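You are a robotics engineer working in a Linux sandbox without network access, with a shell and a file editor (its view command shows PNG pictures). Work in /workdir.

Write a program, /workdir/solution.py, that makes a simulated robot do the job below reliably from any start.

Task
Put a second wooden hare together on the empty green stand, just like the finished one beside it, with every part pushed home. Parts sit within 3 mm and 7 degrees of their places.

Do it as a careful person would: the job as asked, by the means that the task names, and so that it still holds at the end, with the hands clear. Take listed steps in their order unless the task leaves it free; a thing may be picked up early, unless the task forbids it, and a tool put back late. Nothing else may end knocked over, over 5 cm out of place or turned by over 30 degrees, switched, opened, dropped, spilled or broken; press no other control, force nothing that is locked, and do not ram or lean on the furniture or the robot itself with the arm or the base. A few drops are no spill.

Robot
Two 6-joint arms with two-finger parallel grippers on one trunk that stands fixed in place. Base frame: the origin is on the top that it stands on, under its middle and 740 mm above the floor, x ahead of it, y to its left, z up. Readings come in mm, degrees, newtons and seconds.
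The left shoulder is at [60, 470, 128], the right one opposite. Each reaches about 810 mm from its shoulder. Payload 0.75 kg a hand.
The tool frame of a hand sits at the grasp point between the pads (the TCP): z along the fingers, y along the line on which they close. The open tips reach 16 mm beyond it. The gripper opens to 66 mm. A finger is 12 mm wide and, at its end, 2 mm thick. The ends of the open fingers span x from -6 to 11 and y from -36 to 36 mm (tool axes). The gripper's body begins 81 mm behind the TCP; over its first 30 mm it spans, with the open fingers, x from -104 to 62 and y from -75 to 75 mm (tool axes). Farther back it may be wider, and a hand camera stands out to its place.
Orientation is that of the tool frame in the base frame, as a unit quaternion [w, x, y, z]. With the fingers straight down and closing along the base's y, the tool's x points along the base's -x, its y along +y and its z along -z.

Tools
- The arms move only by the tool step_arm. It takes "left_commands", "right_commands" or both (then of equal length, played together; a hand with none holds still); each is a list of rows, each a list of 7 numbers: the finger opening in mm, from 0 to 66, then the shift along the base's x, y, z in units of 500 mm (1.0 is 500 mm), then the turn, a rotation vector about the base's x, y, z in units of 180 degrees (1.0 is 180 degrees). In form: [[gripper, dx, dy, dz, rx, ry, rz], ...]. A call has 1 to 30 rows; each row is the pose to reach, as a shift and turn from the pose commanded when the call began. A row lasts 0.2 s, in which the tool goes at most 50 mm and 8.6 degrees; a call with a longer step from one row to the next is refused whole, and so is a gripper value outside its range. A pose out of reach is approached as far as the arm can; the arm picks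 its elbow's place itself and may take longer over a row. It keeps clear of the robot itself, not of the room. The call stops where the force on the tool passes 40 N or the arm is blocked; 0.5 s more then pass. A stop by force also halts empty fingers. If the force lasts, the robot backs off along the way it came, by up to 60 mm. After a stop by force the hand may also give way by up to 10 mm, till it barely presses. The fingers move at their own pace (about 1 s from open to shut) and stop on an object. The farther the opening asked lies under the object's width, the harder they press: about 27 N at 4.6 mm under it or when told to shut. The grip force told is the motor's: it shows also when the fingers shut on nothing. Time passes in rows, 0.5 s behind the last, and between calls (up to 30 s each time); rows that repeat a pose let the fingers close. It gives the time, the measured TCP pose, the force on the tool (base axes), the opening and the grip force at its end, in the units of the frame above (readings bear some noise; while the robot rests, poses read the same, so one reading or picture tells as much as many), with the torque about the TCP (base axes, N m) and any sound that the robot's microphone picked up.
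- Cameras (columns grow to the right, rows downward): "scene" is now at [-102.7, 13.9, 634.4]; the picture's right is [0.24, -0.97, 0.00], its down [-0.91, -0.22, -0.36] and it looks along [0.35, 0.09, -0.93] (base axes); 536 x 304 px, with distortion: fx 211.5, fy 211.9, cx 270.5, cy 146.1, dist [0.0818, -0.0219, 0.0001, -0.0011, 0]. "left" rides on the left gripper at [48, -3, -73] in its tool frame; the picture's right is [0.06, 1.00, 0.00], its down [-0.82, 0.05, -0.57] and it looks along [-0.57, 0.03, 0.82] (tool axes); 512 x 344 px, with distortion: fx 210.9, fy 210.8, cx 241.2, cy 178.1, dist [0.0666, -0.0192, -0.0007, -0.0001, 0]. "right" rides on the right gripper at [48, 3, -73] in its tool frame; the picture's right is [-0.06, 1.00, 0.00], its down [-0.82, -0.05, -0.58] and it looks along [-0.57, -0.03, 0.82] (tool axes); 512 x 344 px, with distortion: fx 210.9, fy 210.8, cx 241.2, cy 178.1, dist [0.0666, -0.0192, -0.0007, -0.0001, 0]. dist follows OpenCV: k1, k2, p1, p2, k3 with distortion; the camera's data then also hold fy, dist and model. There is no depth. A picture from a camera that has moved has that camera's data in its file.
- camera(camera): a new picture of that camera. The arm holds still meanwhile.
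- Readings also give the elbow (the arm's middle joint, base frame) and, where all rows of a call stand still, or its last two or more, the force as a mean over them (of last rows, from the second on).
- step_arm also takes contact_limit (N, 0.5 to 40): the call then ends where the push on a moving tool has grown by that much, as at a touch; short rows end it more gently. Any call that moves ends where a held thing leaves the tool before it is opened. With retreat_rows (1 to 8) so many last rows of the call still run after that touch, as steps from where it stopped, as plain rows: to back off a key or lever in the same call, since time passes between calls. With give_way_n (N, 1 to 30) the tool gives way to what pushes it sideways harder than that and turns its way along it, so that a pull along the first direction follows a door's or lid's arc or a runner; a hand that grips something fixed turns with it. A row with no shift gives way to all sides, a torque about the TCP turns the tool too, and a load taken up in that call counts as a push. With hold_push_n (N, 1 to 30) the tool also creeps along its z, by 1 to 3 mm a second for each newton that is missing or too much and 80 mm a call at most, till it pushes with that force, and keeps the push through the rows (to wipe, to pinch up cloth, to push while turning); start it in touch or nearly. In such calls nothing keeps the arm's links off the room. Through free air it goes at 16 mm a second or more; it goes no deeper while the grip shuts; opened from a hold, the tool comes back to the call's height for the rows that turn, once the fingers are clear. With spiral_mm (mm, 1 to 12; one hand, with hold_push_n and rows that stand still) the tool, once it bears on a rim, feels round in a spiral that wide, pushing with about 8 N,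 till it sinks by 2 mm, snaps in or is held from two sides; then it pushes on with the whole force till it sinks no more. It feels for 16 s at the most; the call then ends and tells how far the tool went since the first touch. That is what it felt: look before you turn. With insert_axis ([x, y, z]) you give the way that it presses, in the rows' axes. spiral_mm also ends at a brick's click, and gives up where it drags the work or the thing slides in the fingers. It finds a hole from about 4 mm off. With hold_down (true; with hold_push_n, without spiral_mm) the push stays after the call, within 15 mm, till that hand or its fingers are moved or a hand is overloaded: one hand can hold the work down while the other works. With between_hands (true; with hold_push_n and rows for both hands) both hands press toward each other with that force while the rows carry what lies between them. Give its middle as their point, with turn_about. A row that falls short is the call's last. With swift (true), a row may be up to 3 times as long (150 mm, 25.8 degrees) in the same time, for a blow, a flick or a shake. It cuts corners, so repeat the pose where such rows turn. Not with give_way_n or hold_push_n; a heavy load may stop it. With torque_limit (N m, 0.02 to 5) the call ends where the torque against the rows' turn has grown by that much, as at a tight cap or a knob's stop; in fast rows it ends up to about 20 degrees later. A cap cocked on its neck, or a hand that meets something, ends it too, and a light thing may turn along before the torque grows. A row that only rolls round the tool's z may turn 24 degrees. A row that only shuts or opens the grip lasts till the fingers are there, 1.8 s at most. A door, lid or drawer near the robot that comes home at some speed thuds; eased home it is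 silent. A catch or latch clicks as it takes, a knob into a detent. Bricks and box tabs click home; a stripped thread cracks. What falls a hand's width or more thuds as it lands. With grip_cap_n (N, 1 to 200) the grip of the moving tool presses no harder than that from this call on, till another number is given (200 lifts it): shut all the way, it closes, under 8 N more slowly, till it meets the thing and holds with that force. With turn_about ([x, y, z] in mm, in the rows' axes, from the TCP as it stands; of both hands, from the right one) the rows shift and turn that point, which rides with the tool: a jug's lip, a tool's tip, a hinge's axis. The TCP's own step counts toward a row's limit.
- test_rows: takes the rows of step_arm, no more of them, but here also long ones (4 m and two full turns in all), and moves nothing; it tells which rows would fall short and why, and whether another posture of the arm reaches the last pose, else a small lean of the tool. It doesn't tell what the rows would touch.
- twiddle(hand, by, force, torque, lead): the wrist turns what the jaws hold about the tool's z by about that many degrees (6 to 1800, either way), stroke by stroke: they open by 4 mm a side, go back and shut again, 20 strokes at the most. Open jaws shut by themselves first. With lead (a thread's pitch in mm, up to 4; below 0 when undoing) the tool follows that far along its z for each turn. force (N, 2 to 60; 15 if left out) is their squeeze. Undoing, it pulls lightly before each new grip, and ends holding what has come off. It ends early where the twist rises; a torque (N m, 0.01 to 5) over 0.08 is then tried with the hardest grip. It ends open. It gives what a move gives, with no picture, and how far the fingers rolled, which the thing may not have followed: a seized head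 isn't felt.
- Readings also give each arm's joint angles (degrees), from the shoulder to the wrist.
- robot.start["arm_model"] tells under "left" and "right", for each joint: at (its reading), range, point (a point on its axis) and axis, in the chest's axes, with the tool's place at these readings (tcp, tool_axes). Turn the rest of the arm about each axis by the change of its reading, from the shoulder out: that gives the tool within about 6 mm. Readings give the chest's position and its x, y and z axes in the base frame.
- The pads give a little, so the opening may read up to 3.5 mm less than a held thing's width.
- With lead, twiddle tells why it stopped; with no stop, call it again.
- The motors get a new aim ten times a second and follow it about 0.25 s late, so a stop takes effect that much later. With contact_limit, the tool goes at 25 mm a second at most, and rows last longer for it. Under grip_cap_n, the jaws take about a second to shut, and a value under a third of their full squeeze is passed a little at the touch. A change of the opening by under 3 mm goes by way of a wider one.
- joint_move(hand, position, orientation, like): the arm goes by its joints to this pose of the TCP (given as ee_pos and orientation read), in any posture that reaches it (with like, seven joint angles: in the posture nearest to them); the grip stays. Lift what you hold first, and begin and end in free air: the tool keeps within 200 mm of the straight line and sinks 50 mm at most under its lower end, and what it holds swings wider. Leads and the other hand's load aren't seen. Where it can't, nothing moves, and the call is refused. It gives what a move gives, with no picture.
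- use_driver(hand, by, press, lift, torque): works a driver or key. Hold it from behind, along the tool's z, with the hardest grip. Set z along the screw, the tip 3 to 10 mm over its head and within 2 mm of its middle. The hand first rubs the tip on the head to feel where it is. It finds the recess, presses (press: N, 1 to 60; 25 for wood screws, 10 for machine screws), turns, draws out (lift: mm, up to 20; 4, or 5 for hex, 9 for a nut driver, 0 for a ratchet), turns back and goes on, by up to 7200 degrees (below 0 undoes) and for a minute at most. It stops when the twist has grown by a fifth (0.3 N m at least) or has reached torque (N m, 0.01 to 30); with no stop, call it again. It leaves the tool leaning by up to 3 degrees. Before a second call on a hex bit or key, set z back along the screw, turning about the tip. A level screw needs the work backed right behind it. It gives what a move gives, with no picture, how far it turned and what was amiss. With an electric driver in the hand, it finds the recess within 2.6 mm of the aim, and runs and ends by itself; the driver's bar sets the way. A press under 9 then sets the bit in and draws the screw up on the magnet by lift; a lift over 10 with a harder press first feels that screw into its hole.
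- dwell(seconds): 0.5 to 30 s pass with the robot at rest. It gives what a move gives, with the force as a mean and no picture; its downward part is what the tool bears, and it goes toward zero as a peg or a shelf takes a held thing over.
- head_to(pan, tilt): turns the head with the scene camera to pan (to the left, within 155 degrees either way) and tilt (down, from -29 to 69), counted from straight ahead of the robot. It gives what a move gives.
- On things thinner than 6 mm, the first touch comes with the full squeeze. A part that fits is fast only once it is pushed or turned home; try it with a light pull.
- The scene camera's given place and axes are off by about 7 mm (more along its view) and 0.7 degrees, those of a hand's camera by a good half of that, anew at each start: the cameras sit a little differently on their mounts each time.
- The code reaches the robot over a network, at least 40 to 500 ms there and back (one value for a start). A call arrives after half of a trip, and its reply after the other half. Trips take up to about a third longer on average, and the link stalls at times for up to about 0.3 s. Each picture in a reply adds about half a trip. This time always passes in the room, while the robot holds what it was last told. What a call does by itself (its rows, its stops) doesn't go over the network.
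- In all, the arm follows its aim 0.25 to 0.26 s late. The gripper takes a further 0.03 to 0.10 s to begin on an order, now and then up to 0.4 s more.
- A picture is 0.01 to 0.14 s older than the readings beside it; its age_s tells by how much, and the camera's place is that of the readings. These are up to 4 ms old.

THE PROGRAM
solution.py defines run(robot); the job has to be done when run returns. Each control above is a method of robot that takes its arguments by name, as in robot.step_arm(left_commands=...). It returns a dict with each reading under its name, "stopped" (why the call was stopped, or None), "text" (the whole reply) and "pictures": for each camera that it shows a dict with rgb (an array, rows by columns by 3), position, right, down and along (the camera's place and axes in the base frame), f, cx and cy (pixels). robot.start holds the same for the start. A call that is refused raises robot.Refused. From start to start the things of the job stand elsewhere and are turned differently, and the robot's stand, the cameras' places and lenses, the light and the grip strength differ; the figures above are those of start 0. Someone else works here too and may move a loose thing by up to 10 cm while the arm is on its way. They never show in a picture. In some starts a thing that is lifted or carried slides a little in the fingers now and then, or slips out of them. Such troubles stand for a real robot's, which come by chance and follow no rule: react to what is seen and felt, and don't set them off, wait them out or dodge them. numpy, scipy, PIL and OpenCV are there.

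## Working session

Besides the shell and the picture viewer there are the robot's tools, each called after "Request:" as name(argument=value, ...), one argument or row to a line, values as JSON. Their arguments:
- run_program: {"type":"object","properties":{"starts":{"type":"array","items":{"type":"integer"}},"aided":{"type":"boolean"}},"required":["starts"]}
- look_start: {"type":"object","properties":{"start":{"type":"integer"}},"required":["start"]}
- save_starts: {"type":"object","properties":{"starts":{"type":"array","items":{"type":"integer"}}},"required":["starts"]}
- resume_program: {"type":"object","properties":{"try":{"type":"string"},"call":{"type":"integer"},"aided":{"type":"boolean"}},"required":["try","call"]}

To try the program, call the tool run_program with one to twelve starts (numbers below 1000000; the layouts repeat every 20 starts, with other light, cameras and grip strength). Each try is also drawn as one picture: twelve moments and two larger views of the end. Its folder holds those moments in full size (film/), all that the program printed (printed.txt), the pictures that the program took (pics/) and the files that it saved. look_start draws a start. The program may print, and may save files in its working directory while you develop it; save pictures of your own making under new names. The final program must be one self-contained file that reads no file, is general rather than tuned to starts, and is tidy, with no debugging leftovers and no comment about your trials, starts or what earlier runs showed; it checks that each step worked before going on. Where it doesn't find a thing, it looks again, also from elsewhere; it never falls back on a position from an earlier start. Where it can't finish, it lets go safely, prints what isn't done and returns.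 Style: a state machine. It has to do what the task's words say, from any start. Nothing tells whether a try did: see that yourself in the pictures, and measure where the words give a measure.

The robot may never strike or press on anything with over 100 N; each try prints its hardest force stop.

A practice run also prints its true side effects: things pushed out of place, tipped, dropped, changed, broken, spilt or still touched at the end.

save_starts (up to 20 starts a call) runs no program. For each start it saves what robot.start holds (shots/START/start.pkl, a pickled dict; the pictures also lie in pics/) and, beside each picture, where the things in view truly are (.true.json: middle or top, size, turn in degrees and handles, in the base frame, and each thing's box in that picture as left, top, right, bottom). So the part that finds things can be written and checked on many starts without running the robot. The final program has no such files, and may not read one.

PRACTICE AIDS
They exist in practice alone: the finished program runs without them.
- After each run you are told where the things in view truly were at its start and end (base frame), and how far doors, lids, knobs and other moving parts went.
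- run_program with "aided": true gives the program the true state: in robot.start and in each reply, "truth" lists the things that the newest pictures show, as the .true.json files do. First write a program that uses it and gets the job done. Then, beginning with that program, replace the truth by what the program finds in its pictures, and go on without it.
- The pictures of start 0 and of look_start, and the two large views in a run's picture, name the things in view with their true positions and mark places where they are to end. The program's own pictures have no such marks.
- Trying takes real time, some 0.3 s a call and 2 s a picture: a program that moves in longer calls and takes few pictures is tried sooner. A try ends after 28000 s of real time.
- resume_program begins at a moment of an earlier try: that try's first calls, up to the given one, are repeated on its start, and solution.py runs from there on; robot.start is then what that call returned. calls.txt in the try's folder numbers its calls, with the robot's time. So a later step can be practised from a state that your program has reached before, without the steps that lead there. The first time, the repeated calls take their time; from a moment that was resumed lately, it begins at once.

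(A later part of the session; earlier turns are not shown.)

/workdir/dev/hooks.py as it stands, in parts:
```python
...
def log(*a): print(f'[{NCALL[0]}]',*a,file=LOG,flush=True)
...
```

```bash
cd /workdir; wc -l runs/016_*/log.txt; tail -n1 runs/016_*/log.txt; cut -c1-200 runs/016_start15/log.txt | head -150
```

```text
  1097 runs/016_start14/log.txt
   793 runs/016_start15/log.txt
   863 runs/016_start7/log.txt
  1209 runs/016_start9/log.txt
  3962 total
==> runs/016_start14/log.txt <==
[1552] cpu 518.535500165

==> runs/016_start15/log.txt <==
[987] cpu 201.207630503

==> runs/016_start7/log.txt <==
[1166] cpu 375.426830487

==> runs/016_start9/log.txt <==
[1442] cpu 317.786839561
[0] == survey t=0 cpu=0 
[44]    identify ear at [198. 233.  40.] [197.4 232.3  19.1] h-0.9 t0.3 0.70/114 pic[20, 21] 0.6s
[44]   inspect True
[48]    identify ear at [199. 181.  40.] [198.3 180.4  19.3] h0.0 t0.2 0.69/112 pic[22, 23] 0.6s
[48]   inspect True
[53]    identify egg at [ 80. 132.  12.] [ 82.  129.2  11.4] h-1.2 t0.3 0.41/326 pic[24, 25] 1.6s
[53]   inspect True
[58]    identify body at [268. -52.  18.] [289.4 -51.6  30.5] h-74.2 t88.4 0.11/342 pic[26, 27] 3.0s
[58]    identify arm at [268. -52.  18.] [275.6 -41.9  17.7] h-158.1 t69.8 0.20/119 pic[26, 27] 1.0s
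[58]    identify head at [268. -52.  18.] [269.1 -59.1   5.8] h102.9 t0.2 0.65/259 pic[26, 27] 2.4s
[58]   inspect True
[64]    identify collar at [ 196. -264.   12.] [ 194.1 -249.     8.9] h-88.6 t1.1 0.65/139 pic[28, 29] 1.0s
[64]   inspect True
[69]    identify body at [ 312. -208.   18.] [ 300.6 -214.6    5.3] h120.2 t0.6 0.50/338 pic[30, 31] 2.9s
[69]    identify arm at [ 312. -208.   18.] [ 284.1 -222.4   16.2] h-123.3 t67.1 0.21/108 pic[30, 31] 0.9s
[69]   inspect True
[74]    identify feet at [364. 292.  12.] [365.9 280.3   0.3] h32.8 t0.5 0.62/294 pic[32, 33] 1.1s
[74]   inspect True
[79]    identify arm at [156. 324.  18.] [159.4 314.4  36.3] h23.5 t0.1 0.68/138 pic[34, 35] 1.4s
[79]   inspect True
[85]    identify arm at [ 340. -160.   18.] [ 330.8 -153.2   36.9] h-126.2 t0.1 0.64/145 pic[36, 37] 1.2s
[85]   inspect True
[85]   stand [239.5  72.4   0. ] h0.5 t0.0 board [245.1  73.3   0. ] h0.7 t0.0 model [237.2 334.9   0. ] h0.4 t0.0 [array([ 0.29, -0.12,  0.4 , -2.58,  0.99,  3.5 ]), array([ 0.49, -0.25, -0.28,  0.32
[85] == choose t=207 cpu=65 
[88]   stock pic 38 lost [] missing []
[88]   -> feet [365.9 280.3   0.3] h32.8 t0.5 left w 42 open 60 cost 0.0 0.0 z [ 0.   -0.01 -1.  ]
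[88] == pick t=214 cpu=65 feet
[90]    loose True [-0.54  0.63 -0.11  0.17 -0.2  -0.07] 0.63/227 pic[39]
[92]    loose True [ 0.11  0.24 -0.73  0.15 -0.08 -0.07] 0.52/259 pic[40]
[94]    creep left 0.1 strain [0. 0. 0.] calls 2 F [-0.5 -0.8 10.7]
[95]    grip 0.0 -> 41.1
[102]    creep left 0.4 strain [0. 0. 0.] calls 7 F [-3.3  1.7 -0.7]
[103]    held True [-0.68 -0.53 -0.26 -0.31 -0.38  2.3 ] 0.42/279 pic41 w41.1 0.1s
[103] == carry t=229 cpu=66 feet
[103]   -> (0, 0) False
[103] == line_up t=229 cpu=66 feet
[105]    held True [ 0.01  0.07 -0.1  -0.14 -0.04  0.12] 0.55/276 pic42 w41.1 0.1s
[105]    hare True [-0.5   0.4   0.6  -0.01  0.1  -0.25] 0.64/230 pic[42]
[105]   sight out 42.86 aside [ 2.51 -1.31  0.  ] turn [ 0.42 -0.41 -0.02]
[107]    held True [ 0.03  0.01 -0.11  0.02  0.09  0.01] 0.62/276 pic43 w41.1 0.1s
[107]    hare True [-0.31 -0.05 -0.24  0.05  0.22  0.13] 0.68/215 pic[43]
[107]   sight out 29.30 aside [-0.97  1.6   0.  ] turn [ 0.35  0.2  -0.27]
[107]    creep left 0.3 strain [0. 0. 0.] calls 0 F [ 0.9 -0.5  1.3]
[108]    held True [ 0.   -0.   -0.    0.02  0.01  0.01] 0.62/276 pic44 w41.1 0.0s
[108]    hare True [ 0.05 -0.14  0.21  0.06  0.15  0.03] 0.68/218 pic[44]
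[108]   sight out 29.07 aside [-1.15  1.79  0.  ] turn [ 0.28  0.06 -0.3 ]
[109]    creep left -4.0 strain [0. 0. 0.] calls 1 F [ 0.  -0.6  1.4]
[110]    held True [ 0.02  0.   -0.02  0.06  0.03  0.03] 0.63/275 pic45 w41.1 0.0s
[110]    hare True [ 0.24  0.04 -0.27  0.04 -0.1  -0.03] 0.69/223 pic[45]
[110]   sight out 22.82 aside [-0.    0.22  0.  ] turn [ 0.16 -0.04  0.01]
[111]    creep left 0.2 strain [0. 0. 0.] calls 1 F [ 1.7 -1.   2.4]
[112]    held True [-0.02 -0.01  0.04 -0.03 -0.07 -0.06] 0.64/276 pic46 w41.1 0.0s
[112]    hare True [ 0.1  -0.09  0.01  0.06 -0.02  0.08] 0.70/225 pic[46]
[112]   sight out 21.15 aside [0.13 0.23 0.  ] turn [ 0.13 -0.08  0.09]
[112] == push_home t=236 cpu=67 feet
[120]    creep left 2.4 strain [-0.03  0.02 -4.95] calls 8 F [-1.6  3.8 16.4]
[121]    held True [-0.03  0.07 -0.15 -0.09 -1.15 -0.2 ] 0.63/240 pic47 w41.1 0.0s
[121]    hare True [-0.19 -0.4  -0.29 -0.16  0.03  0.22] 0.69/349 pic[47]
[121]   sight out -0.50 aside [ 0.51 -0.25  0.  ] turn [ 0.05 -1.18 -0.08]
[123]    grip 48.1 -> 48.1
[124] == check t=247 cpu=68 feet
[129]    judge feet 0 [ 0.14 -0.32  0.16  0.31 -0.52  0.06] 0.61/286 pic[48, 49] 0.1s
[129] == choose t=256 cpu=69 
[132]   stock pic 50 lost [] missing []
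[132]   -> egg [ 82.  129.2  11.4] h-1.2 t0.3 left w 26 open 44 cost 0.0 0.0 z [-0.43 -0.24 -0.87]
[132] == pick t=261 cpu=70 egg
[135]    loose True [ 0.18 -0.71 -0.49 -0.2   0.12  0.24] 0.53/214 pic[51]
[137]    loose True [ 0.2   0.14  0.02 -0.03  0.08 -0.72] 0.60/255 pic[52]
[140]    creep left 0.1 strain [0. 0. 0.] calls 3 F [-0.3 -0.5  1.4]
[141]    grip 0.0 -> 24.1
[144]    creep left 0.6 strain [0. 0. 0.] calls 3 F [ 0.  -2.7 -1.5]
[145]    held True [-0.21  0.01  0.66 -0.85 -0.32  0.21] 0.61/266 pic53 w24.1 0.4s
[145] == carry t=277 cpu=71 egg
[145]   -> (0, 0) False
[145] == line_up t=277 cpu=71 egg
[147]    held True [ 0.15  0.01 -0.26 -0.18  0.25 -0.04] 0.63/268 pic54 w24.1 0.1s
[147]    hare True [ 0.46  1.42  0.8   0.03 -0.08  0.23] 0.67/319 pic[54]
[147]   sight out 27.12 aside [-0.4  -0.73  0.  ] turn [-0.17  0.2   0.18]
[149]    held True [ 0.03 -0.    0.03  0.03  0.21  0.06] 0.62/268 pic55 w24.1 0.1s
[149]    hare True [ 0.02  0.1  -0.09 -0.08  0.08 -0.01] 0.65/289 pic[55]
[149]   sight out 15.91 aside [-1.02  0.48  0.  ] turn [0.3  0.16 0.07]
[150]    creep left -3.8 strain [0. 0. 0.] calls 1 F [0.7 0.2 1.8]
[151]    held True [ 0.   -0.01  0.04  0.01  0.08  0.01] 0.63/266 pic56 w24.1 0.1s
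[151]    hare True [-0.13 -0.01 -0.02 -0.03  0.08 -0.14] 0.62/271 pic[56]
[151]   sight out 10.23 aside [-0.45  0.34  0.  ] turn [ 0.52  0.04 -0.13]
[151]    creep left -1.3 strain [0. 0. 0.] calls 0 F [0.7 0.2 1.8]
[152]    held True [ 0.01 -0.   -0.01  0.02  0.02 -0.02] 0.63/266 pic57 w24.1 0.1s
[152]    hare True [-0.07 -0.02  0.09 -0.02  0.07  0.01] 0.62/269 pic[57]
[152]   sight out 10.19 aside [-0.39  0.37  0.  ] turn [ 0.58 -0.03 -0.13]
[154]    creep left 3.5 strain [-0.03 -0.   -3.31] calls 2 F [-3.   5.3  9.4]
[155]    held True [-0.07 -0.01  0.05 -0.03 -0.18 -0.  ] 0.63/260 pic58 w24.1 0.1s
[155]    hare True [-0.02 -0.03  0.05  0.11  0.12  0.1 ] 0.64/267 pic[58]
[155]   sight out 9.40 aside [0.1  0.14 0.  ] turn [ 0.25 -0.02 -0.19]
[159]    held True [ 0.04  0.04 -0.1  -0.03  0.02  0.02] 0.64/267 pic59 w24.1 0.1s
[159]    hare True [ 0.05 -0.13 -0.07  0.05  0.04 -0.13] 0.65/304 pic[59]
[159]   sight out 22.74 aside [ 1.81 -1.81  0.  ] turn [-0.35 -0.63 -0.29]
[165]    creep left -2.2 strain [-0.01  0.   -0.56] calls 6 F [-1.3  0.5  1.8]
[166]    held True [-0.01 -0.01  0.07  0.05  0.07  0.02] 0.62/268 pic60 w24.1 0.0s
[166]    hare True [ 0.09 -0.28  0.07 -0.07  0.04  0.05] 0.65/274 pic[60]
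[166]   sight out 11.74 aside [-0.94  0.92  0.  ] turn [-0.74 -0.81  0.49]
[166]    creep left 0.2 strain [-0.01  0.   -0.56] calls 0 F [-1.3  0.5  1.8]
[167]    held True [-0.   -0.01 -0.    0.04 -0.01 -0.05] 0.62/268 pic61 w24.1 0.1s
[167]    hare True [ 0.   -0.02  0.07 -0.01  0.02 -0.  ] 0.65/274 pic[61]
[167]   sight out 11.69 aside [-0.97  0.97  0.  ] turn [-0.69 -0.79  0.52]
[169]    held True [-0.    0.01  0.01 -0.04  0.01  0.04] 0.63/267 pic62 w24.1 0.1s
[169]    hare True [-0.03  0.12 -0.15 -0.03  0.07  0.08] 0.65/272 pic[62]
[169]   sight out 11.19 aside [-0.97  1.06  0.  ] turn [-0.59 -0.77  0.5 ]
[171]    held True [ 0.03 -0.01 -0.01  0.04  0.09 -0.01] 0.63/268 pic63 w24.1 0.1s
[171]    hare True [-0.02 -0.1   0.32 -0.07  0.02 -0.  ] 0.64/268 pic[63]
[171]   sight out 10.62 aside [-0.47  0.24  0.  ] turn [-0.64 -0.86  0.68]
[174]    creep left 3.4 strain [-0.08 -0.01 -5.37] calls 3 F [-3.6  6.3 11.7]
[175]    held True [-0.06 -0.04  0.01  0.06 -0.2  -0.11] 0.64/263 pic64 w24.1 0.1s
[175]    hare True [ 0.27 -0.31  0.13  0.06  0.03  0.04] 0.64/265 pic[64]
[175]   sight out 9.29 aside [0.22 0.   0.  ] turn [-0.93 -0.7   0.75]
[179]    held True [ 0.04  0.05 -0.11 -0.05 -0.01  0.05] 0.64/268 pic65 w24.1 0.1s
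[179]    hare True [ 0.01 -0.1  -0.18  0.07  0.05 -0.05] 0.66/301 pic[65]
[179]   sight out 20.67 aside [ 0.84 -0.28  0.  ] turn [ 0.   -0.46 -0.13]
[182]    creep left -0.9 strain [0. 0. 0.] calls 3 F [-0.6  0.3  1.1]
[183]    held True [-0.    0.02  0.02 -0.05  0.03 -0.01] 0.64/267 pic66 w24.1 0.1s
[183]    hare True [-0.09  0.21  0.36 -0.08  0.02 -0.16] 0.63/290 pic[66]
[183]   sight out 12.80 aside [-2.21 -0.44  0.  ] turn [ 0.04 -0.01 -0.02]
[184]    creep left 0.4 strain [0. 0. 0.] calls 1 F [ 0.7 -0.8  1.6]
[185]    held True [-0.01 -0.02  0.04  0.06  0.06  0.02] 0.63/268 pic67 w24.1 0.1s
[185]    hare True [ 0.18 -0.16 -0.23  0.05  0.08  0.08] 0.64/286 pic[67]
[185]   sight out 12.10 aside [-1.82 -0.64  0.  ] turn [ 0.11 -0.22 -0.04]
[187]    held True [-0.01 -0.01  0.03  0.    0.02  0.01] 0.64/268 pic68 w24.1 0.1s
[187]    hare True [-0.02  0.04  0.05 -0.02  0.04  0.02] 0.64/284 pic[68]
[187]   sight out 11.76 aside [-1.93 -0.5   0.  ] turn [ 0.14 -0.28 -0.07]
[189]    held True [ 0.03 -0.02  0.    0.04  0.13  0.  ] 0.63/267 pic69 w24.1 0.1s
[189]    hare True [-0.35 -0.01  0.1   0.02  0.09 -0.04] 0.63/272 pic[69]
[189]   sight out 9.91 aside [-0.42 -0.3   0.  ] turn [ 0.26 -0.7  -0.08]
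[192]    creep left 3.8 strain [-0.08  0.   -3.87] calls 2 F [-4.4  6.6  8.8]
[193]    held True [-0.05 -0.03  0.01  0.07 -0.15 -0.02] 0.63/269 pic70 w24.1 0.1s
[193]    hare True [-0.18  0.08 -0.21 -0.01  0.11  0.34] 0.64/275 pic[70]
[193]   sight out 10.10 aside [-1.23 -0.81  0.  ] turn [ 0.49  0.9  -0.54]
[197]    held True [ 0.    0.07 -0.09 -0.2  -0.15 -0.05] 0.64/267 pic71 w24.1 0.1s
[197]    hare True [ 0.16 -0.62  0.09  0.05 -0.06 -0.24] 0.64/301 pic[71]
[197]   sight out 19.38 aside [-0.87  1.75  0.  ] turn [-0.43 -0.02  0.1 ]
[199]    creep left 0.6 strain [0. 0. 0.] calls 2 F [-0.3  0.5  1.8]
[200]    held True [-0.01 -0.01  0.04  0.04  0.05 -0.01] 0.61/267 pic72 w24.1 0.0s
[200]    hare True [0.37 0.02 0.27 0.01 0.01 0.07] 0.64/273 pic[72]
[200]   sight out 14.26 aside [1.31 0.86 0.  ] turn [-0.4  -0.12  0.37]
[202]    creep left -1.6 strain [0. 0. 0.] calls 2 F [-3.   2.1  0.5]
[203]    held True [-0.   -0.06  0.06  0.17  0.11 -0.05] 0.64/269 pic73 w24.1 0.1s
[203]    hare True [-0.21  0.13 -0.   -0.02  0.06  0.09] 0.65/262 pic[73]
[203]   sight out 9.90 aside [0.77 0.82 0.  ] turn [-0.16  0.21  0.2 ]
[205]    creep left 3.7 strain [-0.08  0.   -3.81] calls 2 F [-3.3  3.2  3.7]
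[206]    held True [-0.03 -0.    0.01 -0.   -0.13 -0.04] 0.64/269 pic74 w24.1 0.1s
[206]    hare True [ 0.23 -0.04  0.06  0.05  0.06 -0.29] 0.66/263 pic[74]
[206]   sight out 9.64 aside [0.53 0.2  0.  ] turn [-0.36  0.33  0.16]
```

```bash
cd /workdir/dev; cat > lg.sh <<'E'
#!/bin/bash
# condensed log
grep -E "==|->|STOPPED|SOUND|identify|judge|stock|False|Trace|Error|sight out|grip" /workdir/runs/$1/log.txt | awk '/sight out/{s=s" "$4; next} {if(s!=""){print "      outs:" s; s=""} print}' | cut -c1-${2:-150}
E
chmod +x lg.sh; ./lg.sh 016_start15 | sed -n '20,200p'; python ov.py 4 016_start15 24 25 51 52 53 54 56 58
```

```text
[103]   -> (0, 0) False
[103] == line_up t=229 cpu=66 feet
      outs: 42.86 29.30 29.07 22.82 21.15
[112] == push_home t=236 cpu=67 feet
      outs: -0.50
[123]    grip 48.1 -> 48.1
[124] == check t=247 cpu=68 feet
[129]    judge feet 0 [ 0.14 -0.32  0.16  0.31 -0.52  0.06] 0.61/286 pic[48, 49] 0.1s
[129] == choose t=256 cpu=69 
[132]   stock pic 50 lost [] missing []
[132]   -> egg [ 82.  129.2  11.4] h-1.2 t0.3 left w 26 open 44 cost 0.0 0.0 z [-0.43 -0.24 -0.87]
[132] == pick t=261 cpu=70 egg
[141]    grip 0.0 -> 24.1
[145] == carry t=277 cpu=71 egg
[145]   -> (0, 0) False
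[145] == line_up t=277 cpu=71 egg
      outs: 27.12 15.91 10.23 10.19 9.40 22.74 11.74 11.69 11.19 10.62 9.29 20.67 12.80 12.10 11.76 9.91 10.10 19.38 14.26 9.90 9.64 21.25 13.29 11.95
[278] == recover t=377 cpu=81 egg
[283] == carry t=382 cpu=81 egg
[283]   -> None [380.8  14.9  10. ] h60.0 t0.0
[283] == set_down t=382 cpu=85 egg
[289] == let_go t=392 cpu=85 egg
[291]    grip 39.7 -> 39.6
[293] == choose t=396 cpu=85 
[296]   stock pic 99 lost [] missing []
[296]   -> egg [382.4  12.4  10.8] h61.2 t0.3 right w 26 open 44 cost 0.0 0.0 z [ 0.24  0.43 -0.87]
[296] == pick t=401 cpu=86 egg
[302]    grip 0.0 -> 21.1
[307] == carry t=413 cpu=87 egg
[307]   -> None [381.8 -65.1  10. ] h120.0 t0.0
[307] == set_down t=413 cpu=92 egg
[314] == let_go t=426 cpu=92 egg
[316]    grip 37.1 -> 37.4
[318] == choose t=430 cpu=92 
[321]   stock pic 105 lost [] missing []
[321]   -> egg [383.3 -62.9  10.9] h119.7 t1.5 right w 26 open 44 cost 0.0 0.0 z [-0.23  0.45 -0.86]
[321] == pick t=436 cpu=93 egg
[328]    grip 0.0 -> 24.4
[333] == carry t=449 cpu=94 egg
[333]   -> (0, 180) False
[333] == line_up t=449 cpu=94 egg
      outs: 23.06 12.51 11.22 11.24 10.36 10.74 9.75 20.89 12.65 10.35 9.51 24.53 12.38 10.30 10.34 10.10 10.46 23.63 13.86 10.51 10.43 18.79 12.88 10
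[463] == recover t=553 cpu=107 egg
[467] == carry t=556 cpu=107 egg
[467]   -> None [380.8  14.9  10. ] h90.0 t0.0
[467] == set_down t=556 cpu=114 egg
[472] == let_go t=571 cpu=115 egg
[474]    grip 40.4 -> 40.3
[476] == choose t=576 cpu=115 
[479]   stock pic 151 lost [] missing []
[479]   -> egg [381.1  16.3  10.5] h90.5 t0.5 left w 26 open 44 cost 0.0 0.0 z [ 0.44  0.26 -0.86]
[479] == pick t=581 cpu=116 egg
[489]    grip 0.0 -> 23.7
[495] == carry t=597 cpu=117 egg
[495]   -> (0, 180) False
[495] == line_up t=597 cpu=117 egg
      outs: 30.52 13.51 13.59 12.04 12.26 6.50
[510] == push_home t=611 cpu=119 egg
      outs: -0.25
[517]    grip 39.7 -> 40.0
[518] == check t=619 cpu=120 egg
[522]    judge egg 0 [-0.16 -0.33 -0.1  -0.96  0.44 -0.22] 0.42/288 pic[162, 163] 0.1s
[522] == choose t=624 cpu=121 
[525]   stock pic 164 lost [] missing []
[525]   -> body [ 300.6 -214.6    5.3] h120.2 t0.6 right w 44 open 62 cost 0.2 0.0 z [-0.26  0.44 -0.86]
[525] == pick t=630 cpu=121 body
[532]    grip 0.0 -> 42.9
[538] == carry t=644 cpu=122 body
[538]   -> (0, 0) False
[538] == line_up t=644 cpu=122 body
      outs: 25.69 13.98 13.90 13.92 7.25
[547] == push_home t=657 cpu=127 body
      outs: 0.79
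[555]    grip 58.9 -> 59.2
[556] == check t=667 cpu=128 body
[561]    judge body 0 [-0.02  0.2   0.06 -0.12 -0.03 -0.81] 0.50/356 pic[174, 175] 0.3s
[561] == choose t=677 cpu=129 
[564]   stock pic 176 lost [] missing []
[564]   -> arm [ 330.8 -153.2   36.9] h-126.2 t0.1 right w 17 open 35 cost 0.0 0.0 z [-0.41  0.29 -0.87]
[564] == pick t=683 cpu=130 arm
[572]    grip 0.0 -> 16.3
[577] == carry t=698 cpu=130 arm
[577]   -> (1, 0) False
[577] == line_up t=698 cpu=130 arm
      outs: 30.37 20.16 16.19 12.99 12.91 12.97 10.18 22.36 16.60 12.92 13.22 7.53
[612] == push_home t=727 cpu=136 arm
      outs: 1.05 1.13 1.03
[623]    grip 32.3 -> 32.2
[624] == check t=738 cpu=137 arm
[630]    judge arm 1 [-0.74  1.05 -0.34 -1.23 -0.28  0.42] 0.57/55 pic[195, 196] 0.2s
[630] == choose t=749 cpu=138 
[634]   stock pic 197 lost [] missing []
[634]   -> arm [159.4 314.4  36.3] h23.5 t0.1 left w 9 open 27 cost 5.8 2.1 z [ 0.59  0.26 -0.77]
[634] == pick t=757 cpu=144 arm
[644]    grip 0.0 -> 7.8
[647] == recover t=779 cpu=145 arm
[651] == carry t=782 cpu=145 arm
[651]   -> None [381.9  54.9  30.8] h-90.0 t0.0
[651] == set_down t=782 cpu=146 arm
[657] == let_go t=797 cpu=148 arm
[659]    grip 23.8 -> 23.7
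[661] == choose t=801 cpu=148 
[664]   stock pic 202 lost [] missing []
[664]   -> arm [383.3  50.7  32.3] h-90.3 t0.6 left w 17 open 35 cost 1.2 1.6 z [-0.27 -0.   -0.96]
[664] == pick t=806 cpu=148 arm
[671]    grip 0.0 -> 16.3
[676] == carry t=819 cpu=149 arm
[676]   -> (0, 0) False
[676] == line_up t=819 cpu=149 arm
      outs: 28.46 21.35 17.28 12.77 10.88 27.50 16.86 13.61 14.13 14.18 8.77
[715] == push_home t=853 cpu=154 arm
      outs: 1.53 1.54 1.52
[724]    grip 32.3 -> 32.2
[725] == check t=862 cpu=156 arm
[729]    judge arm 0 [-1.14  1.98  0.47 -1.63 -0.41 -0.57] 0.45/63 pic[220, 221] 0.2s
[729] == press t=870 cpu=157 arm
[732]    grip 0.0 -> 0.0
[739] == check t=882 cpu=158 arm
[743]    judge arm 0 [ 0.17 -0.04 -0.02  0.48 -0.27 -0.75] 0.69/45 pic[223, 224] 0.2s
[743] == choose t=888 cpu=159 
[746]   stock pic 225 lost [] missing []
[746]   -> collar [ 194.1 -249.     8.9] h-88.6 t1.1 right w 30 open 48 cost 2.2 0.0 z [-0.01 -0.27 -0.96]
[746] == pick t=893 cpu=160 collar
[754]    grip 0.0 -> 28.5
[762] == carry t=909 cpu=161 collar
[762]   -> (0, 0) False
[762] == line_up t=909 cpu=161 collar
      outs: 31.13 20.69 20.38 20.21 19.24 20.30 19.74 34.43 25.53 21.70 21.18 21.80 19.27 26.31 27.68 20.87 17.55
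[815] == push_home t=953 cpu=168 collar
      outs: 4.95 -0.13
[831]    grip 44.5 -> 44.4
[832] == check t=969 cpu=169 collar
[839]    judge collar 0 [ 1.83 -0.24 -0.29  0.37 -0.06 -1.48] 0.12/169 pic[248, 249] 1.7s
[839] == choose t=986 cpu=172 
[842]   stock pic 250 lost [] missing ['collar']
[868]    identify collar at [  76. -224.   12.] [ 105.8 -218.6    4. ] h-81.3 t0.7 0.01/171 pic[260, 261] 0.6s
[868]   inspect False
[868] == choose t=1039 cpu=176 
[872]   stock pic 262 lost [] missing ['collar']
[898]    identify collar at [  76. -228.   12.] [ 106.  -222.6    4.1] h-79.3 t0.6 0.01/172 pic[272, 273] 0.6s
[898]   inspect False
[904]    identify collar at [ 124. -248.   12.] [ 154.5 -235.4   12.3] h-159.2 t22.6 0.02/175 pic[274, 275] 1.0s
[904]   inspect False
[908]    identify collar at [  96. -184.   12.] [ 108.7 -166.1    4. ] h-141.9 t1.0 0.01/172 pic[276, 277] 0.5s
[908]   inspect False
[908] == choose t=1115 cpu=183 
[911]   stock pic 278 lost [] missing ['collar']
[937]    identify collar at [  80. -220.   12.] [ 105.2 -213.2    4.1] h-81.6 t0.7 0.01/170 pic[288, 289] 0.6s
[937]   inspect False
[942]    identify collar at [ 100. -176.   12.] [  90.5 -198.     4.1] h79.7 t1.1 0.01/168 pic[290, 291] 0.6s
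[942]   inspect False
[942] == choose t=1176 cpu=189 
[942] == review t=1176 cpu=189 
[954]    judge arm 0 [ 1.59 -0.02  1.26 -0.63  0.21 -0.12] 0.46/60 pic[292, 293, 294, 295] 0.4s
[954]    judge arm 1 [-1.74  2.09  1.3  -1.1  -0.69  1.18] 0.40/82 pic[292, 293, 294, 295] 0.5s
[954]    judge body 0 [-0.62  0.13 -0.37  0.22 -0.75 -0.12] 0.35/443 pic[292, 293, 294, 295] 2.5s
[954]    judge egg 0 [ 0.43  0.    0.34 -0.28 -0.59 -0.26] 0.38/380 pic[292, 293, 294, 295] 0.4s
[954]    judge feet 0 [ 0.39 -0.21 -0.33 -0.01 -1.    0.01] 0.68/202 pic[292, 293, 294, 295] 0.4s
[954] == press t=1205 cpu=195 collar
[959]    grip 0.0 -> 0.0
[967] == check t=1230 cpu=196 collar
[974]    judge arm 1 [-0.93 -0.08  2.35 -0.16 -0.53  0.75] 0.38/43 pic[297, 298] 0.3s
[974] == choose t=1247 cpu=198 
[974] == review t=1247 cpu=198 
[986]    judge arm 1 [-0.82  0.16  1.17  0.25 -2.73  0.3 ] 0.49/60 pic[299, 300, 301, 302] 0.4s
[986]    judge arm 0 [0.36 0.43 1.45 0.57 1.35 1.41] 0.49/53 pic[299, 300, 301, 302] 0.4s
[986]    judge body 0 [-0.63  0.66 -0.67  2.21 -0.38  0.75] 0.36/436 pic[299, 300, 301, 302] 0.4s
[986]    judge egg 0 [ 0.26 -0.82  0.16 -2.21  0.01  0.48] 0.36/353 pic[299, 300, 301, 302] 0.4s
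[986]    judge feet 0 [ 0.19 -0.43 -0.18  0.25 -0.54  0.45] 0.67/226 pic[299, 300, 301, 302] 0.4s
[986] == finish t=1272 cpu=201 
```

View /workdir/v/a.png

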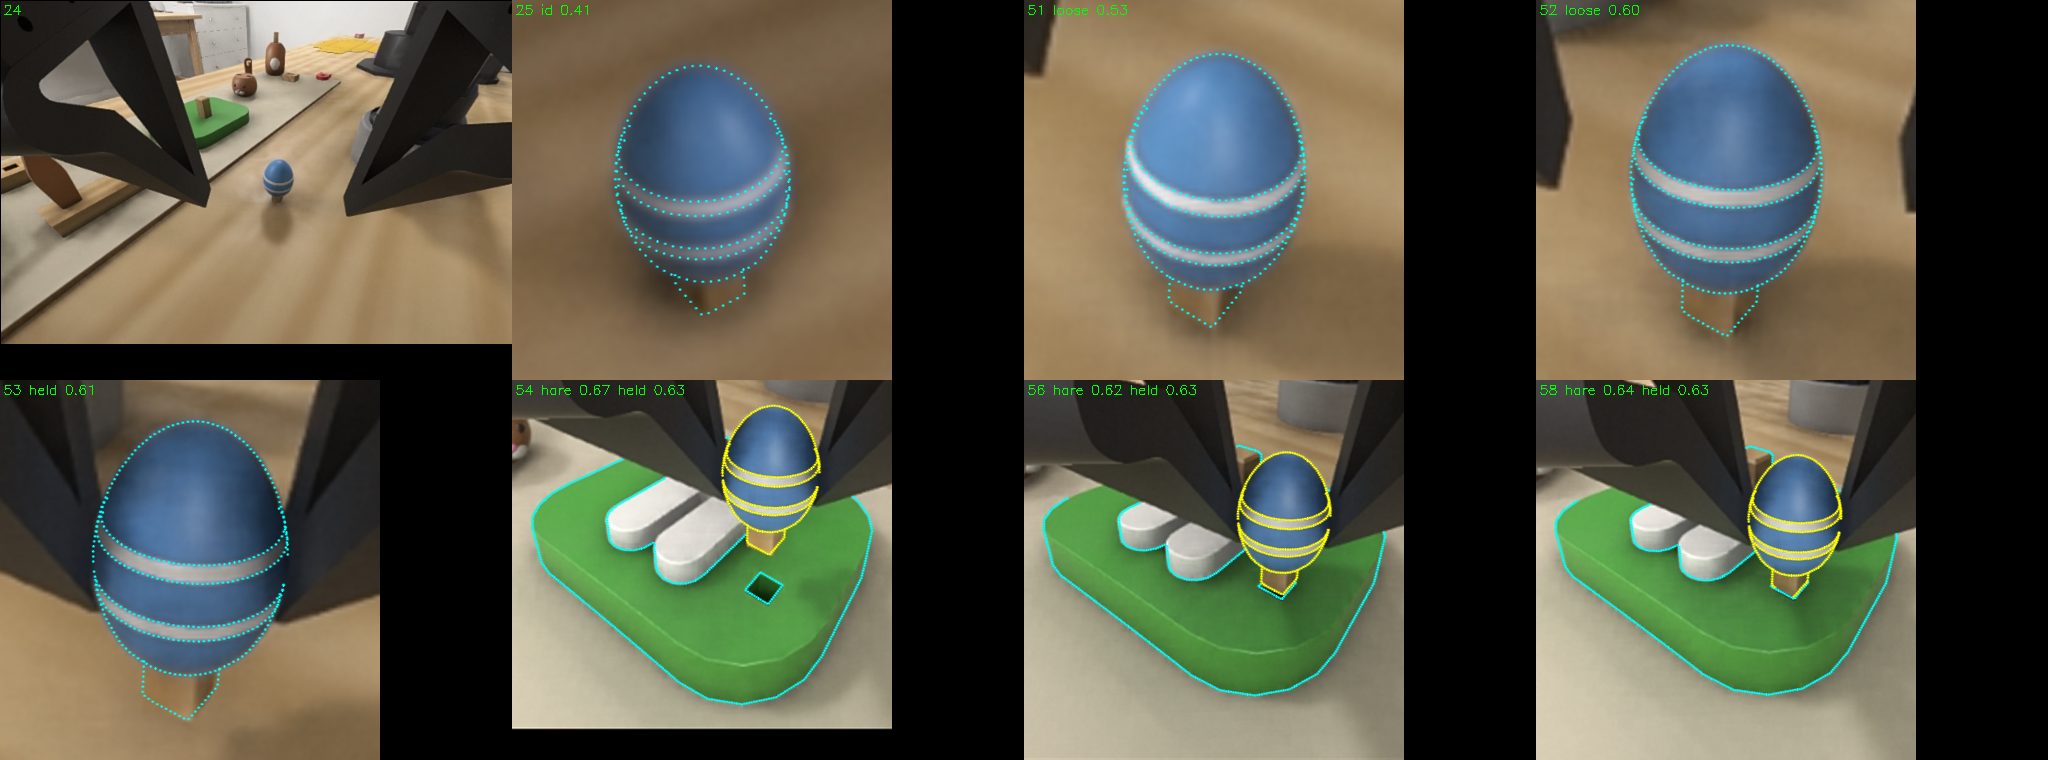

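```bash
cd /workdir/dev; ./lg.sh 016_start7 130 | grep -v "carry t=\|stock pic.*lost \[\] missing \[\]\|== pick\|== check\|== choose\|-> (" | sed -n '1,200p'; sed -n '105,112p' ../runs/016_start15/calls.txt | cut -c1-400
```

```text
[0] == survey t=0 cpu=0 
[45]    identify ear at [202. 180.  40.] [202.  179.3  17.5] h-1.0 t0.7 0.66/102 pic[20, 21] 0.7s
[50]    identify ear at [202. 128.  40.] [202.4 127.6  19.5] h-0.2 t0.8 0.63/154 pic[22, 23] 0.6s
[56]    identify egg at [ 84. -16.  12.] [ 84.2 -16.5  10.8] h-3.1 t0.7 0.42/319 pic[24, 25] 1.6s
[61]    identify collar at [ 260. -292.   18.] [ 261.6 -304.1   10.1] h-81.2 t0.4 0.75/166 pic[26, 27] 1.0s
[66]    identify body at [ 280. -144.   18.] [ 329.4 -172.3   28.1] h59.8 t91.7 0.12/314 pic[28, 29] 2.5s
[66]    identify arm at [ 280. -144.   18.] [ 282.4 -148.    38.3] h145.2 t7.0 0.22/130 pic[28, 29] 0.8s
[66]    identify head at [ 280. -144.   18.] [ 290.2 -147.1    5.9] h16.1 t0.1 0.53/229 pic[28, 29] 2.0s
[71]    identify body at [ 216. -108.   18.] [ 179.  -116.4   35.1] h177.7 t91.6 0.07/333 pic[30, 31] 2.6s
[71]    identify arm at [ 216. -108.   18.] [ 214.  -112.5   36.8] h4.6 t0.3 0.66/138 pic[30, 31] 0.8s
[78]    identify body at [  64. -252.   12.] [  78.  -247.6    1. ] h-44.1 t0.2 0.52/315 pic[32, 33] 2.6s
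[78]    identify arm at [  64. -252.   12.] [  92.3 -266.4    7.6] h3.3 t94.3 0.18/118 pic[32, 33] 0.9s
[82]    identify feet at [44.  8. 12.] [38.2 -9.5 -0. ] h119.5 t2.6 0.12/245 pic[34, 35] 0.7s
[82]   inspect False
[89]    identify arm at [ 172. -176.   18.] [ 171.2 -178.3   36.2] h-13.2 t0.5 0.49/146 pic[36, 37] 1.2s
[94]    identify feet at [376.  -4.  12.] [372.2 -15.4   1.1] h-37.9 t0.6 0.46/256 pic[38, 39] 1.2s
[97]   -> feet [372.2 -15.4   1.1] h-37.9 t0.6 right w 42 open 60 cost 0.0 0.0 z [ 0.01  0.   -1.  ]
[105]    grip 0.0 -> 41.3
[115] == line_up t=256 cpu=79 feet
      outs: 42.67 32.22 28.87 26.68 20.70
[128] == push_home t=265 cpu=80 feet
      outs: 0.10
[139]    grip 57.3 -> 57.1
[145]    judge feet 0 [-0.19 -3.97  0.2   4.29 -0.65  5.66] 0.28/268 pic[50, 51] 0.8s
[148]   -> egg [ 84.2 -16.5  10.8] h-3.1 t0.7 left w 26 open 44 cost 0.0 0.0 z [-0.44 -0.23 -0.87]
[158]    grip 0.0 -> 24.2
[162] == line_up t=305 cpu=85 egg
      outs: 31.27 18.30 14.31 11.61 11.56 11.96 11.46 20.97 13.67 11.44 11.12 11.77 10.84 20.96 14.64 11.48 11.39 21.80 13.46 11.6
[292] == recover t=395 cpu=98 egg
[297]   -> None [381.5  -0.7  10. ] h180.0 t0.0
[297] == set_down t=399 cpu=101 egg
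[303] == let_go t=409 cpu=101 egg
[305]    grip 39.8 -> 39.8
[310]   -> egg [382.5  -0.9  10.6] h179.5 t0.7 right w 26 open 44 cost 0.0 0.0 z [ 0.51 -0.01 -0.86]
[318]    grip 0.0 -> 23.8
[323] == line_up t=430 cpu=103 egg
      outs: 29.29 14.77 14.11 11.34 11.29 11.83 6.33
[342] == push_home t=445 cpu=106 egg
      outs: -0.27
[348]    grip 39.8 -> 39.8
[354]    judge egg 0 [ 0.95 -0.26 -0.31 -1.85 -0.88 -0.08] 0.38/312 pic[114, 115] 0.2s
[357]   -> body [  78.  -247.6    1. ] h-44.1 t0.2 right w 44 open 62 cost 0.0 0.0 z [ 0.19 -0.18 -0.97]
[365]    grip 0.0 -> 43.4
[371] == line_up t=477 cpu=108 body
[372]    STOPPED stopped in row 8 (right hand): the held thing left the tool; the commanded pose is now the measured one
[372] == recover t=479 cpu=108 body
[376]   stock pic 120 lost [('arm', array([ 171., -180.,   25.]))] missing ['body', 'arm']
[380]    identify body at [ 104. -256.   12.] [  90.7 -259.2   21.1] h83.2 t89.4 0.55/370 pic[121, 122] 3.3s
[380]    identify arm at [ 104. -256.   12.] [  92.3 -255.6   32.3] h113.4 t19.9 0.20/129 pic[121, 122] 0.9s
[384]    identify arm at [ 172. -152.   18.] [ 181.9 -139.7   14.1] h-16.8 t89.6 0.46/146 pic[123, 124] 1.2s
[384]   -> body [  90.7 -259.2   21.1] h83.2 t89.4 right w 54 open 66.0 cost 6.2 0.0 z [-0.69  0.08 -0.71]
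[392]    grip 0.0 -> 53.3
[399]   -> None [377.5 -82.9   0. ] h-150.0 t0.0
[399] == set_down t=526 cpu=122 body
[405] == let_go t=537 cpu=123 body
[407]    grip 66.0 -> 66.0
[412]   -> body [373.9 -83.4   2. ] h-161.3 t1.2 right w 44 open 62 cost 0.0 0.0 z [ 0.26  0.07 -0.96]
[418]    grip 0.0 -> 43.3
[424] == line_up t=557 cpu=125 body
      outs: 26.97 16.67 16.71 16.71 16.24 16.19 9.18
[438] == push_home t=570 cpu=128 body
      outs: 0.83 0.92 0.66
[455]    grip 59.2 -> 59.2
[461]    judge body 0 [ 0.09  0.56  0.24  0.23 -0.6   0.26] 0.49/374 pic[144, 145] 0.2s
[464]   -> arm [ 181.9 -139.7   14.1] h-16.8 t89.6 left w 17 open 35 cost 3 2.2 z [-0.07 -0.24 -0.97]
[472]    grip 0.0 -> 16.2
[478]   -> None [372.1   4.7   8.8] h60.0 t90.0
[478] == set_down t=618 cpu=137 arm
[484] == let_go t=626 cpu=137 arm
[486]    grip 32.2 -> 31.7
[491]   -> arm [372.6   4.    9.4] h60.3 t89.5 left w 17 open 35 cost 3 0.0 z [ 0.21 -0.13 -0.97]
[497]    grip 0.0 -> 16.3
[502]   -> None [120.7 -74.4   8.8] h-60.0 t90.0
[502] == set_down t=657 cpu=152 arm
[507] == let_go t=666 cpu=152 arm
[509]    grip 32.3 -> 31.6
[515]   -> arm [121.9 -74.8  10.1] h-59.6 t89.8 left w 17 open 35 cost 3 0.0 z [-0.43 -0.25 -0.87]
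[518]    loose False [-4.96 -4.07  0.01 -0.   -0.    0.01] 0.03/101 pic[159]
[522]   stock pic 160 lost [] missing ['arm']
[527]    identify arm at [84.  4. 12.] [96.6  6.6  8.2] h-61.2 t90.0 0.51/153 pic[161, 162] 1.4s
[527]   -> arm [96.6  6.6  8.2] h-61.2 t90.0 right w 17 open 35 cost 3 2.2 z [-0.44 -0.24 -0.87]
[535]    grip 0.0 -> 16.4
[540]   -> None [371.8 -75.3   8.8] h60.0 t90.0
[540] == set_down t=740 cpu=183 arm
[547] == let_go t=757 cpu=184 arm
[549]    grip 32.4 -> 32.4
[554]   -> arm [373.4 -75.3  10. ] h59.8 t90.6 left w 17 open 35 cost 3 0.0 z [ 0.44 -0.26 -0.86]
[561]    grip 0.0 -> 16.3
[566]   -> None [370.5 -40.7   8.8] h90.0 t90.0
[566] == set_down t=790 cpu=202 arm
[572] == let_go t=800 cpu=202 arm
[574]    grip 32.3 -> 30.5
[579]   -> arm [373.  -41.5   9.3] h89.6 t89.9 left w 17 open 35 cost 4 0.3 z [ 0.5  -0.01 -0.87]
[587]    grip 0.0 -> 16.6
[590] == recover t=829 cpu=210 arm
[594]   -> None [381.3 -82.3  30.8] h180.0 t0.0
[594] == set_down t=832 cpu=210 arm
[601] == let_go t=842 cpu=211 arm
[603]    grip 32.6 -> 32.5
[609]   -> arm [381.8 -84.   30.9] h-178.9 t0.7 right w 17 open 35 cost 0.0 0.0 z [-0.01  0.51 -0.86]
[615]    grip 0.0 -> 16.3
[620] == line_up t=864 cpu=212 arm
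      outs: 26.24 21.89 16.88 13.88 13.92 0.05
[636]    STOPPED stopped in row 8 (right hand): the force on the tool passed its limit at 47 N (the readings are from after the st
[636] == recover t=879 cpu=215 arm
[641]   -> None [103.2 -84.5  12.4] h-60.0 t65.8
[641] == set_down t=883 cpu=217 arm
[646] == let_go t=894 cpu=218 arm
[648]    grip 23.4 -> 23.4
[650]    loose False [-0.01 -0.1   0.17 -0.05 -0.42 -0.2 ] 0.04/44 pic[190]
[659]   stock pic 191 lost [('collar', array([ 262., -308.,   10.])), ('head', array([ 291., -147.,   23.]))] missing ['arm', 'col
[664]    identify collar at [ 244. -356.   12.] [ 243.4 -344.8    4.6] h-56.5 t0.4 0.65/151 pic[194, 195] 0.7s
[668]    identify arm at [ 244. -308.   18.] [ 230.1 -299.1   17. ] h-140.3 t65.4 0.22/130 pic[196, 197] 1.0s
[668]    identify head at [ 244. -308.   18.] [ 238.4 -312.9    5.2] h24.4 t9.0 0.67/264 pic[196, 197] 2.6s
[673]    identify arm at [112. -76.  12.] [128.9 -76.5   8.6] h-76.1 t90.5 0.51/156 pic[198, 199] 1.2s
[673]   -> arm [128.9 -76.5   8.6] h-76.1 t90.5 right w 17 open 35 cost 4 0.2 z [-0.49 -0.13 -0.86]
[682]    grip 0.0 -> 16.4
[687]   -> None [380.5 -79.3  30.8] h30.0 t0.0
[687] == set_down t=972 cpu=235 arm
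[692] == let_go t=980 cpu=236 arm
[694]    grip 32.4 -> 32.4
[699]   -> arm [380.6 -78.4  32.7] h29.6 t1.1 left w 17 open 35 cost 0.0 0.0 z [ 0.26 -0.45 -0.86]
[706]    grip 0.0 -> 16.4
[711] == line_up t=1001 cpu=237 arm
      outs: 26.26 22.36 16.06 14.11 10.31 23.56 15.60 12.82 11.96 11.77 8.27
[744] == push_home t=1026 cpu=243 arm
      outs: 1.91 1.70 1.61
[754]    grip 32.4 -> 32.4
[760]    judge arm 0 [-1.48  1.64 -0.69 -2.27 -0.36  0.46] 0.41/48 pic[223, 224] 0.2s
[760] == press t=1045 cpu=246 arm
[761] == recover t=1050 cpu=246 arm
[763]   -> arm [ 214.  -112.5   36.8] h4.6 t0.3 right w 17 open 35 cost 1.2 0.0 z [ 0.03 -0.26 -0.97]
[772]    grip 0.0 -> 16.4
[778] == line_up t=1065 cpu=247 arm
      outs: 27.52 22.16 16.11 13.90 12.44 9.36
[800] == push_home t=1086 cpu=250 arm
      outs: 0.30
[807]    grip 32.4 -> 32.4
[814]    judge arm 1 [-0.02  2.42 -0.39 -3.03  0.79  0.59] 0.56/75 pic[236, 237] 0.2s
[814] == press t=1109 cpu=252 arm
[815] == recover t=1114 cpu=253 arm
[817]   -> collar [ 243.4 -344.8    4.6] h-56.5 t0.4 right w 30 open 48 cost 1.9 0.8 z [ 0.01  0.   -1.  ]
[826]    grip 0.0 -> 28.9
[833] == line_up t=1131 cpu=256 collar
      outs: 30.18 23.57 23.73 21.50 21.20 21.80 13.62
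[849] == push_home t=1143 cpu=259 collar
      outs: 0.60
[858]    grip 44.8 -> 44.8
[864]    judge collar 0 [-0.05 -0.22 -0.08  0.27 -0.54  0.03] 0.61/165 pic[250, 251] 0.3s
[864] == press t=1162 cpu=261 collar
[864] == recover t=1162 cpu=261 collar
[868]   -> head [ 238.4 -312.9    5.2] h24.4 t9.0 right w 46 open 64 cost 0.0 0.6 z [ 0.24  0.26 -0.94]
[877]    grip 0.0 -> 44.2
[882] == line_up t=1182 cpu=262 head
      outs: 16.86 22.33 16.13 13.28 13.49 12.95 24.94 14.75 13.10 8.20
[914] == push_home t=1208 cpu=268 head
      outs: 4.53 0.87 0.49
[932]    grip 60.2 -> 60.2
[938]    judge head 0 [ 3.62  2.78  8.61  0.58  0.97 -0.73] 0.12/277 pic[269, 270] 1.0s
[938] == press t=1235 cpu=272 head
[938] == recover t=1235 cpu=273 head
[947]   stock pic 271 lost [] missing ['head']
[952]    identify head at [340.  28.  18.] [372.2  17.2  24.6] h-177.5 t88.6 0.13/164 pic[274, 275] 3.6s
[952]   inspect False
[977]    identify head at [300.  76.  34.] [291.5  38.5  44.5] h-134.9 t91.7 0.15/95 pic[285, 286] 3.0s
[977]   inspect False
[981]    identify head at [ 100. -416.   12.] [ 108.9 -416.1   23.1] h170.6 t91.0 0.04/120 pic[287, 288] 2.3s
[981]   inspect False
[987]    identify head at [140. 436.  12.] [147.7 418.5  24.6] h-172.4 t89.1 0.04/149 pic[289, 290] 2.5s
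[987]   inspect False
[993]    identify head at [ 152. -420.   12.] [ 156.4 -405.3   23.9] h-109.6 t87.0 0.06/160 pic[291, 292] 3.4s
[993]   inspect False
[998]    identify head at [ 108. -372.   12.] [  89.8 -352.1   24.2] h-86.0 t87.5 0.05/160 pic[293, 294] 2.3s
[998]   inspect False
[1001]   stock pic 295 lost [] missing ['head']
[1006]    identify head at [340.  28.  18.] [372.2  48.3  24.7] h-178.2 t88.7 0.14/172 pic[296, 297] 3.1s
[1006]   inspect False
[1031]    identify head at [300.  68.  34.] [292.   38.   44.5] h-134.7 t89.2 0.16/91 pic[307, 308] 2.4s
[1031]   inspect False
[1036]    identify head at [276.  80.  34.] [309.   73.2  46.8] h3.5 t90.6 0.08/170 pic[309, 310] 2.0s
[1036]   inspect False
[1042]    identify head at [  96. -404.   12.] [ 137.1 -390.    24.5] h-145.1 t88.8 0.03/118 pic[311, 312] 2.0s
[1042]   inspect False
[1047]    identify head at [ 100. -376.   12.] [  88.9 -353.3   23.6] h-77.3 t87.1 0.06/175 pic[313, 314] 2.1s
[1047]   inspect False
[1053]    identify head at [128. 440.  12.] [ 98.7 464.5  25.3] h-158.3 t90.9 0.04/121 pic[315, 316] 1.9s
[1053]   inspect False
[1056]   stock pic 317 lost [] missing ['head']
[1061]    identify head at [340.  28.  18.] [371.8  35.4  25. ] h178.6 t89.2 0.14/165 pic[318, 319] 2.8s
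[1061]   inspect False
[1085]    identify head at [276.  80.  34.] [268.1  78.   46.8] h167.0 t89.7 0.10/106 pic[329, 330] 2.4s
[1085]   inspect False
[1089]    identify head at [128. 440.  12.] [110.5 414.   22.8] h-149.5 t90.2 0.04/111 pic[331, 332] 1.9s
[1089]   inspect False
[1095]    identify head at [ 100. -416.   12.] [ 110.4 -373.8   22.9] h170.6 t91.0 0.03/122 pic[333, 334] 1.9s
[1095]   inspect False
[1100]    identify head at [ 156. -420.   12.] [ 157.9 -411.6   24.4] h-112.3 t89.9 0.05/159 pic[335, 336] 2.0s
[1100]   inspect False
[1104]    identify head at [ 196. -284.   18.] [ 200.4 -268.    28.2] h105.2 t90.0 0.03/185 pic[337, 338] 2.6s
[1104]   inspect False
105 231.7 s camera
106 233.0 s step_arm
107 233.1 s camera
108 233.5 s camera
109 234.5 s step_arm
110 234.6 s camera
111 235.7 s step_arm
112 235.8 s camera
```

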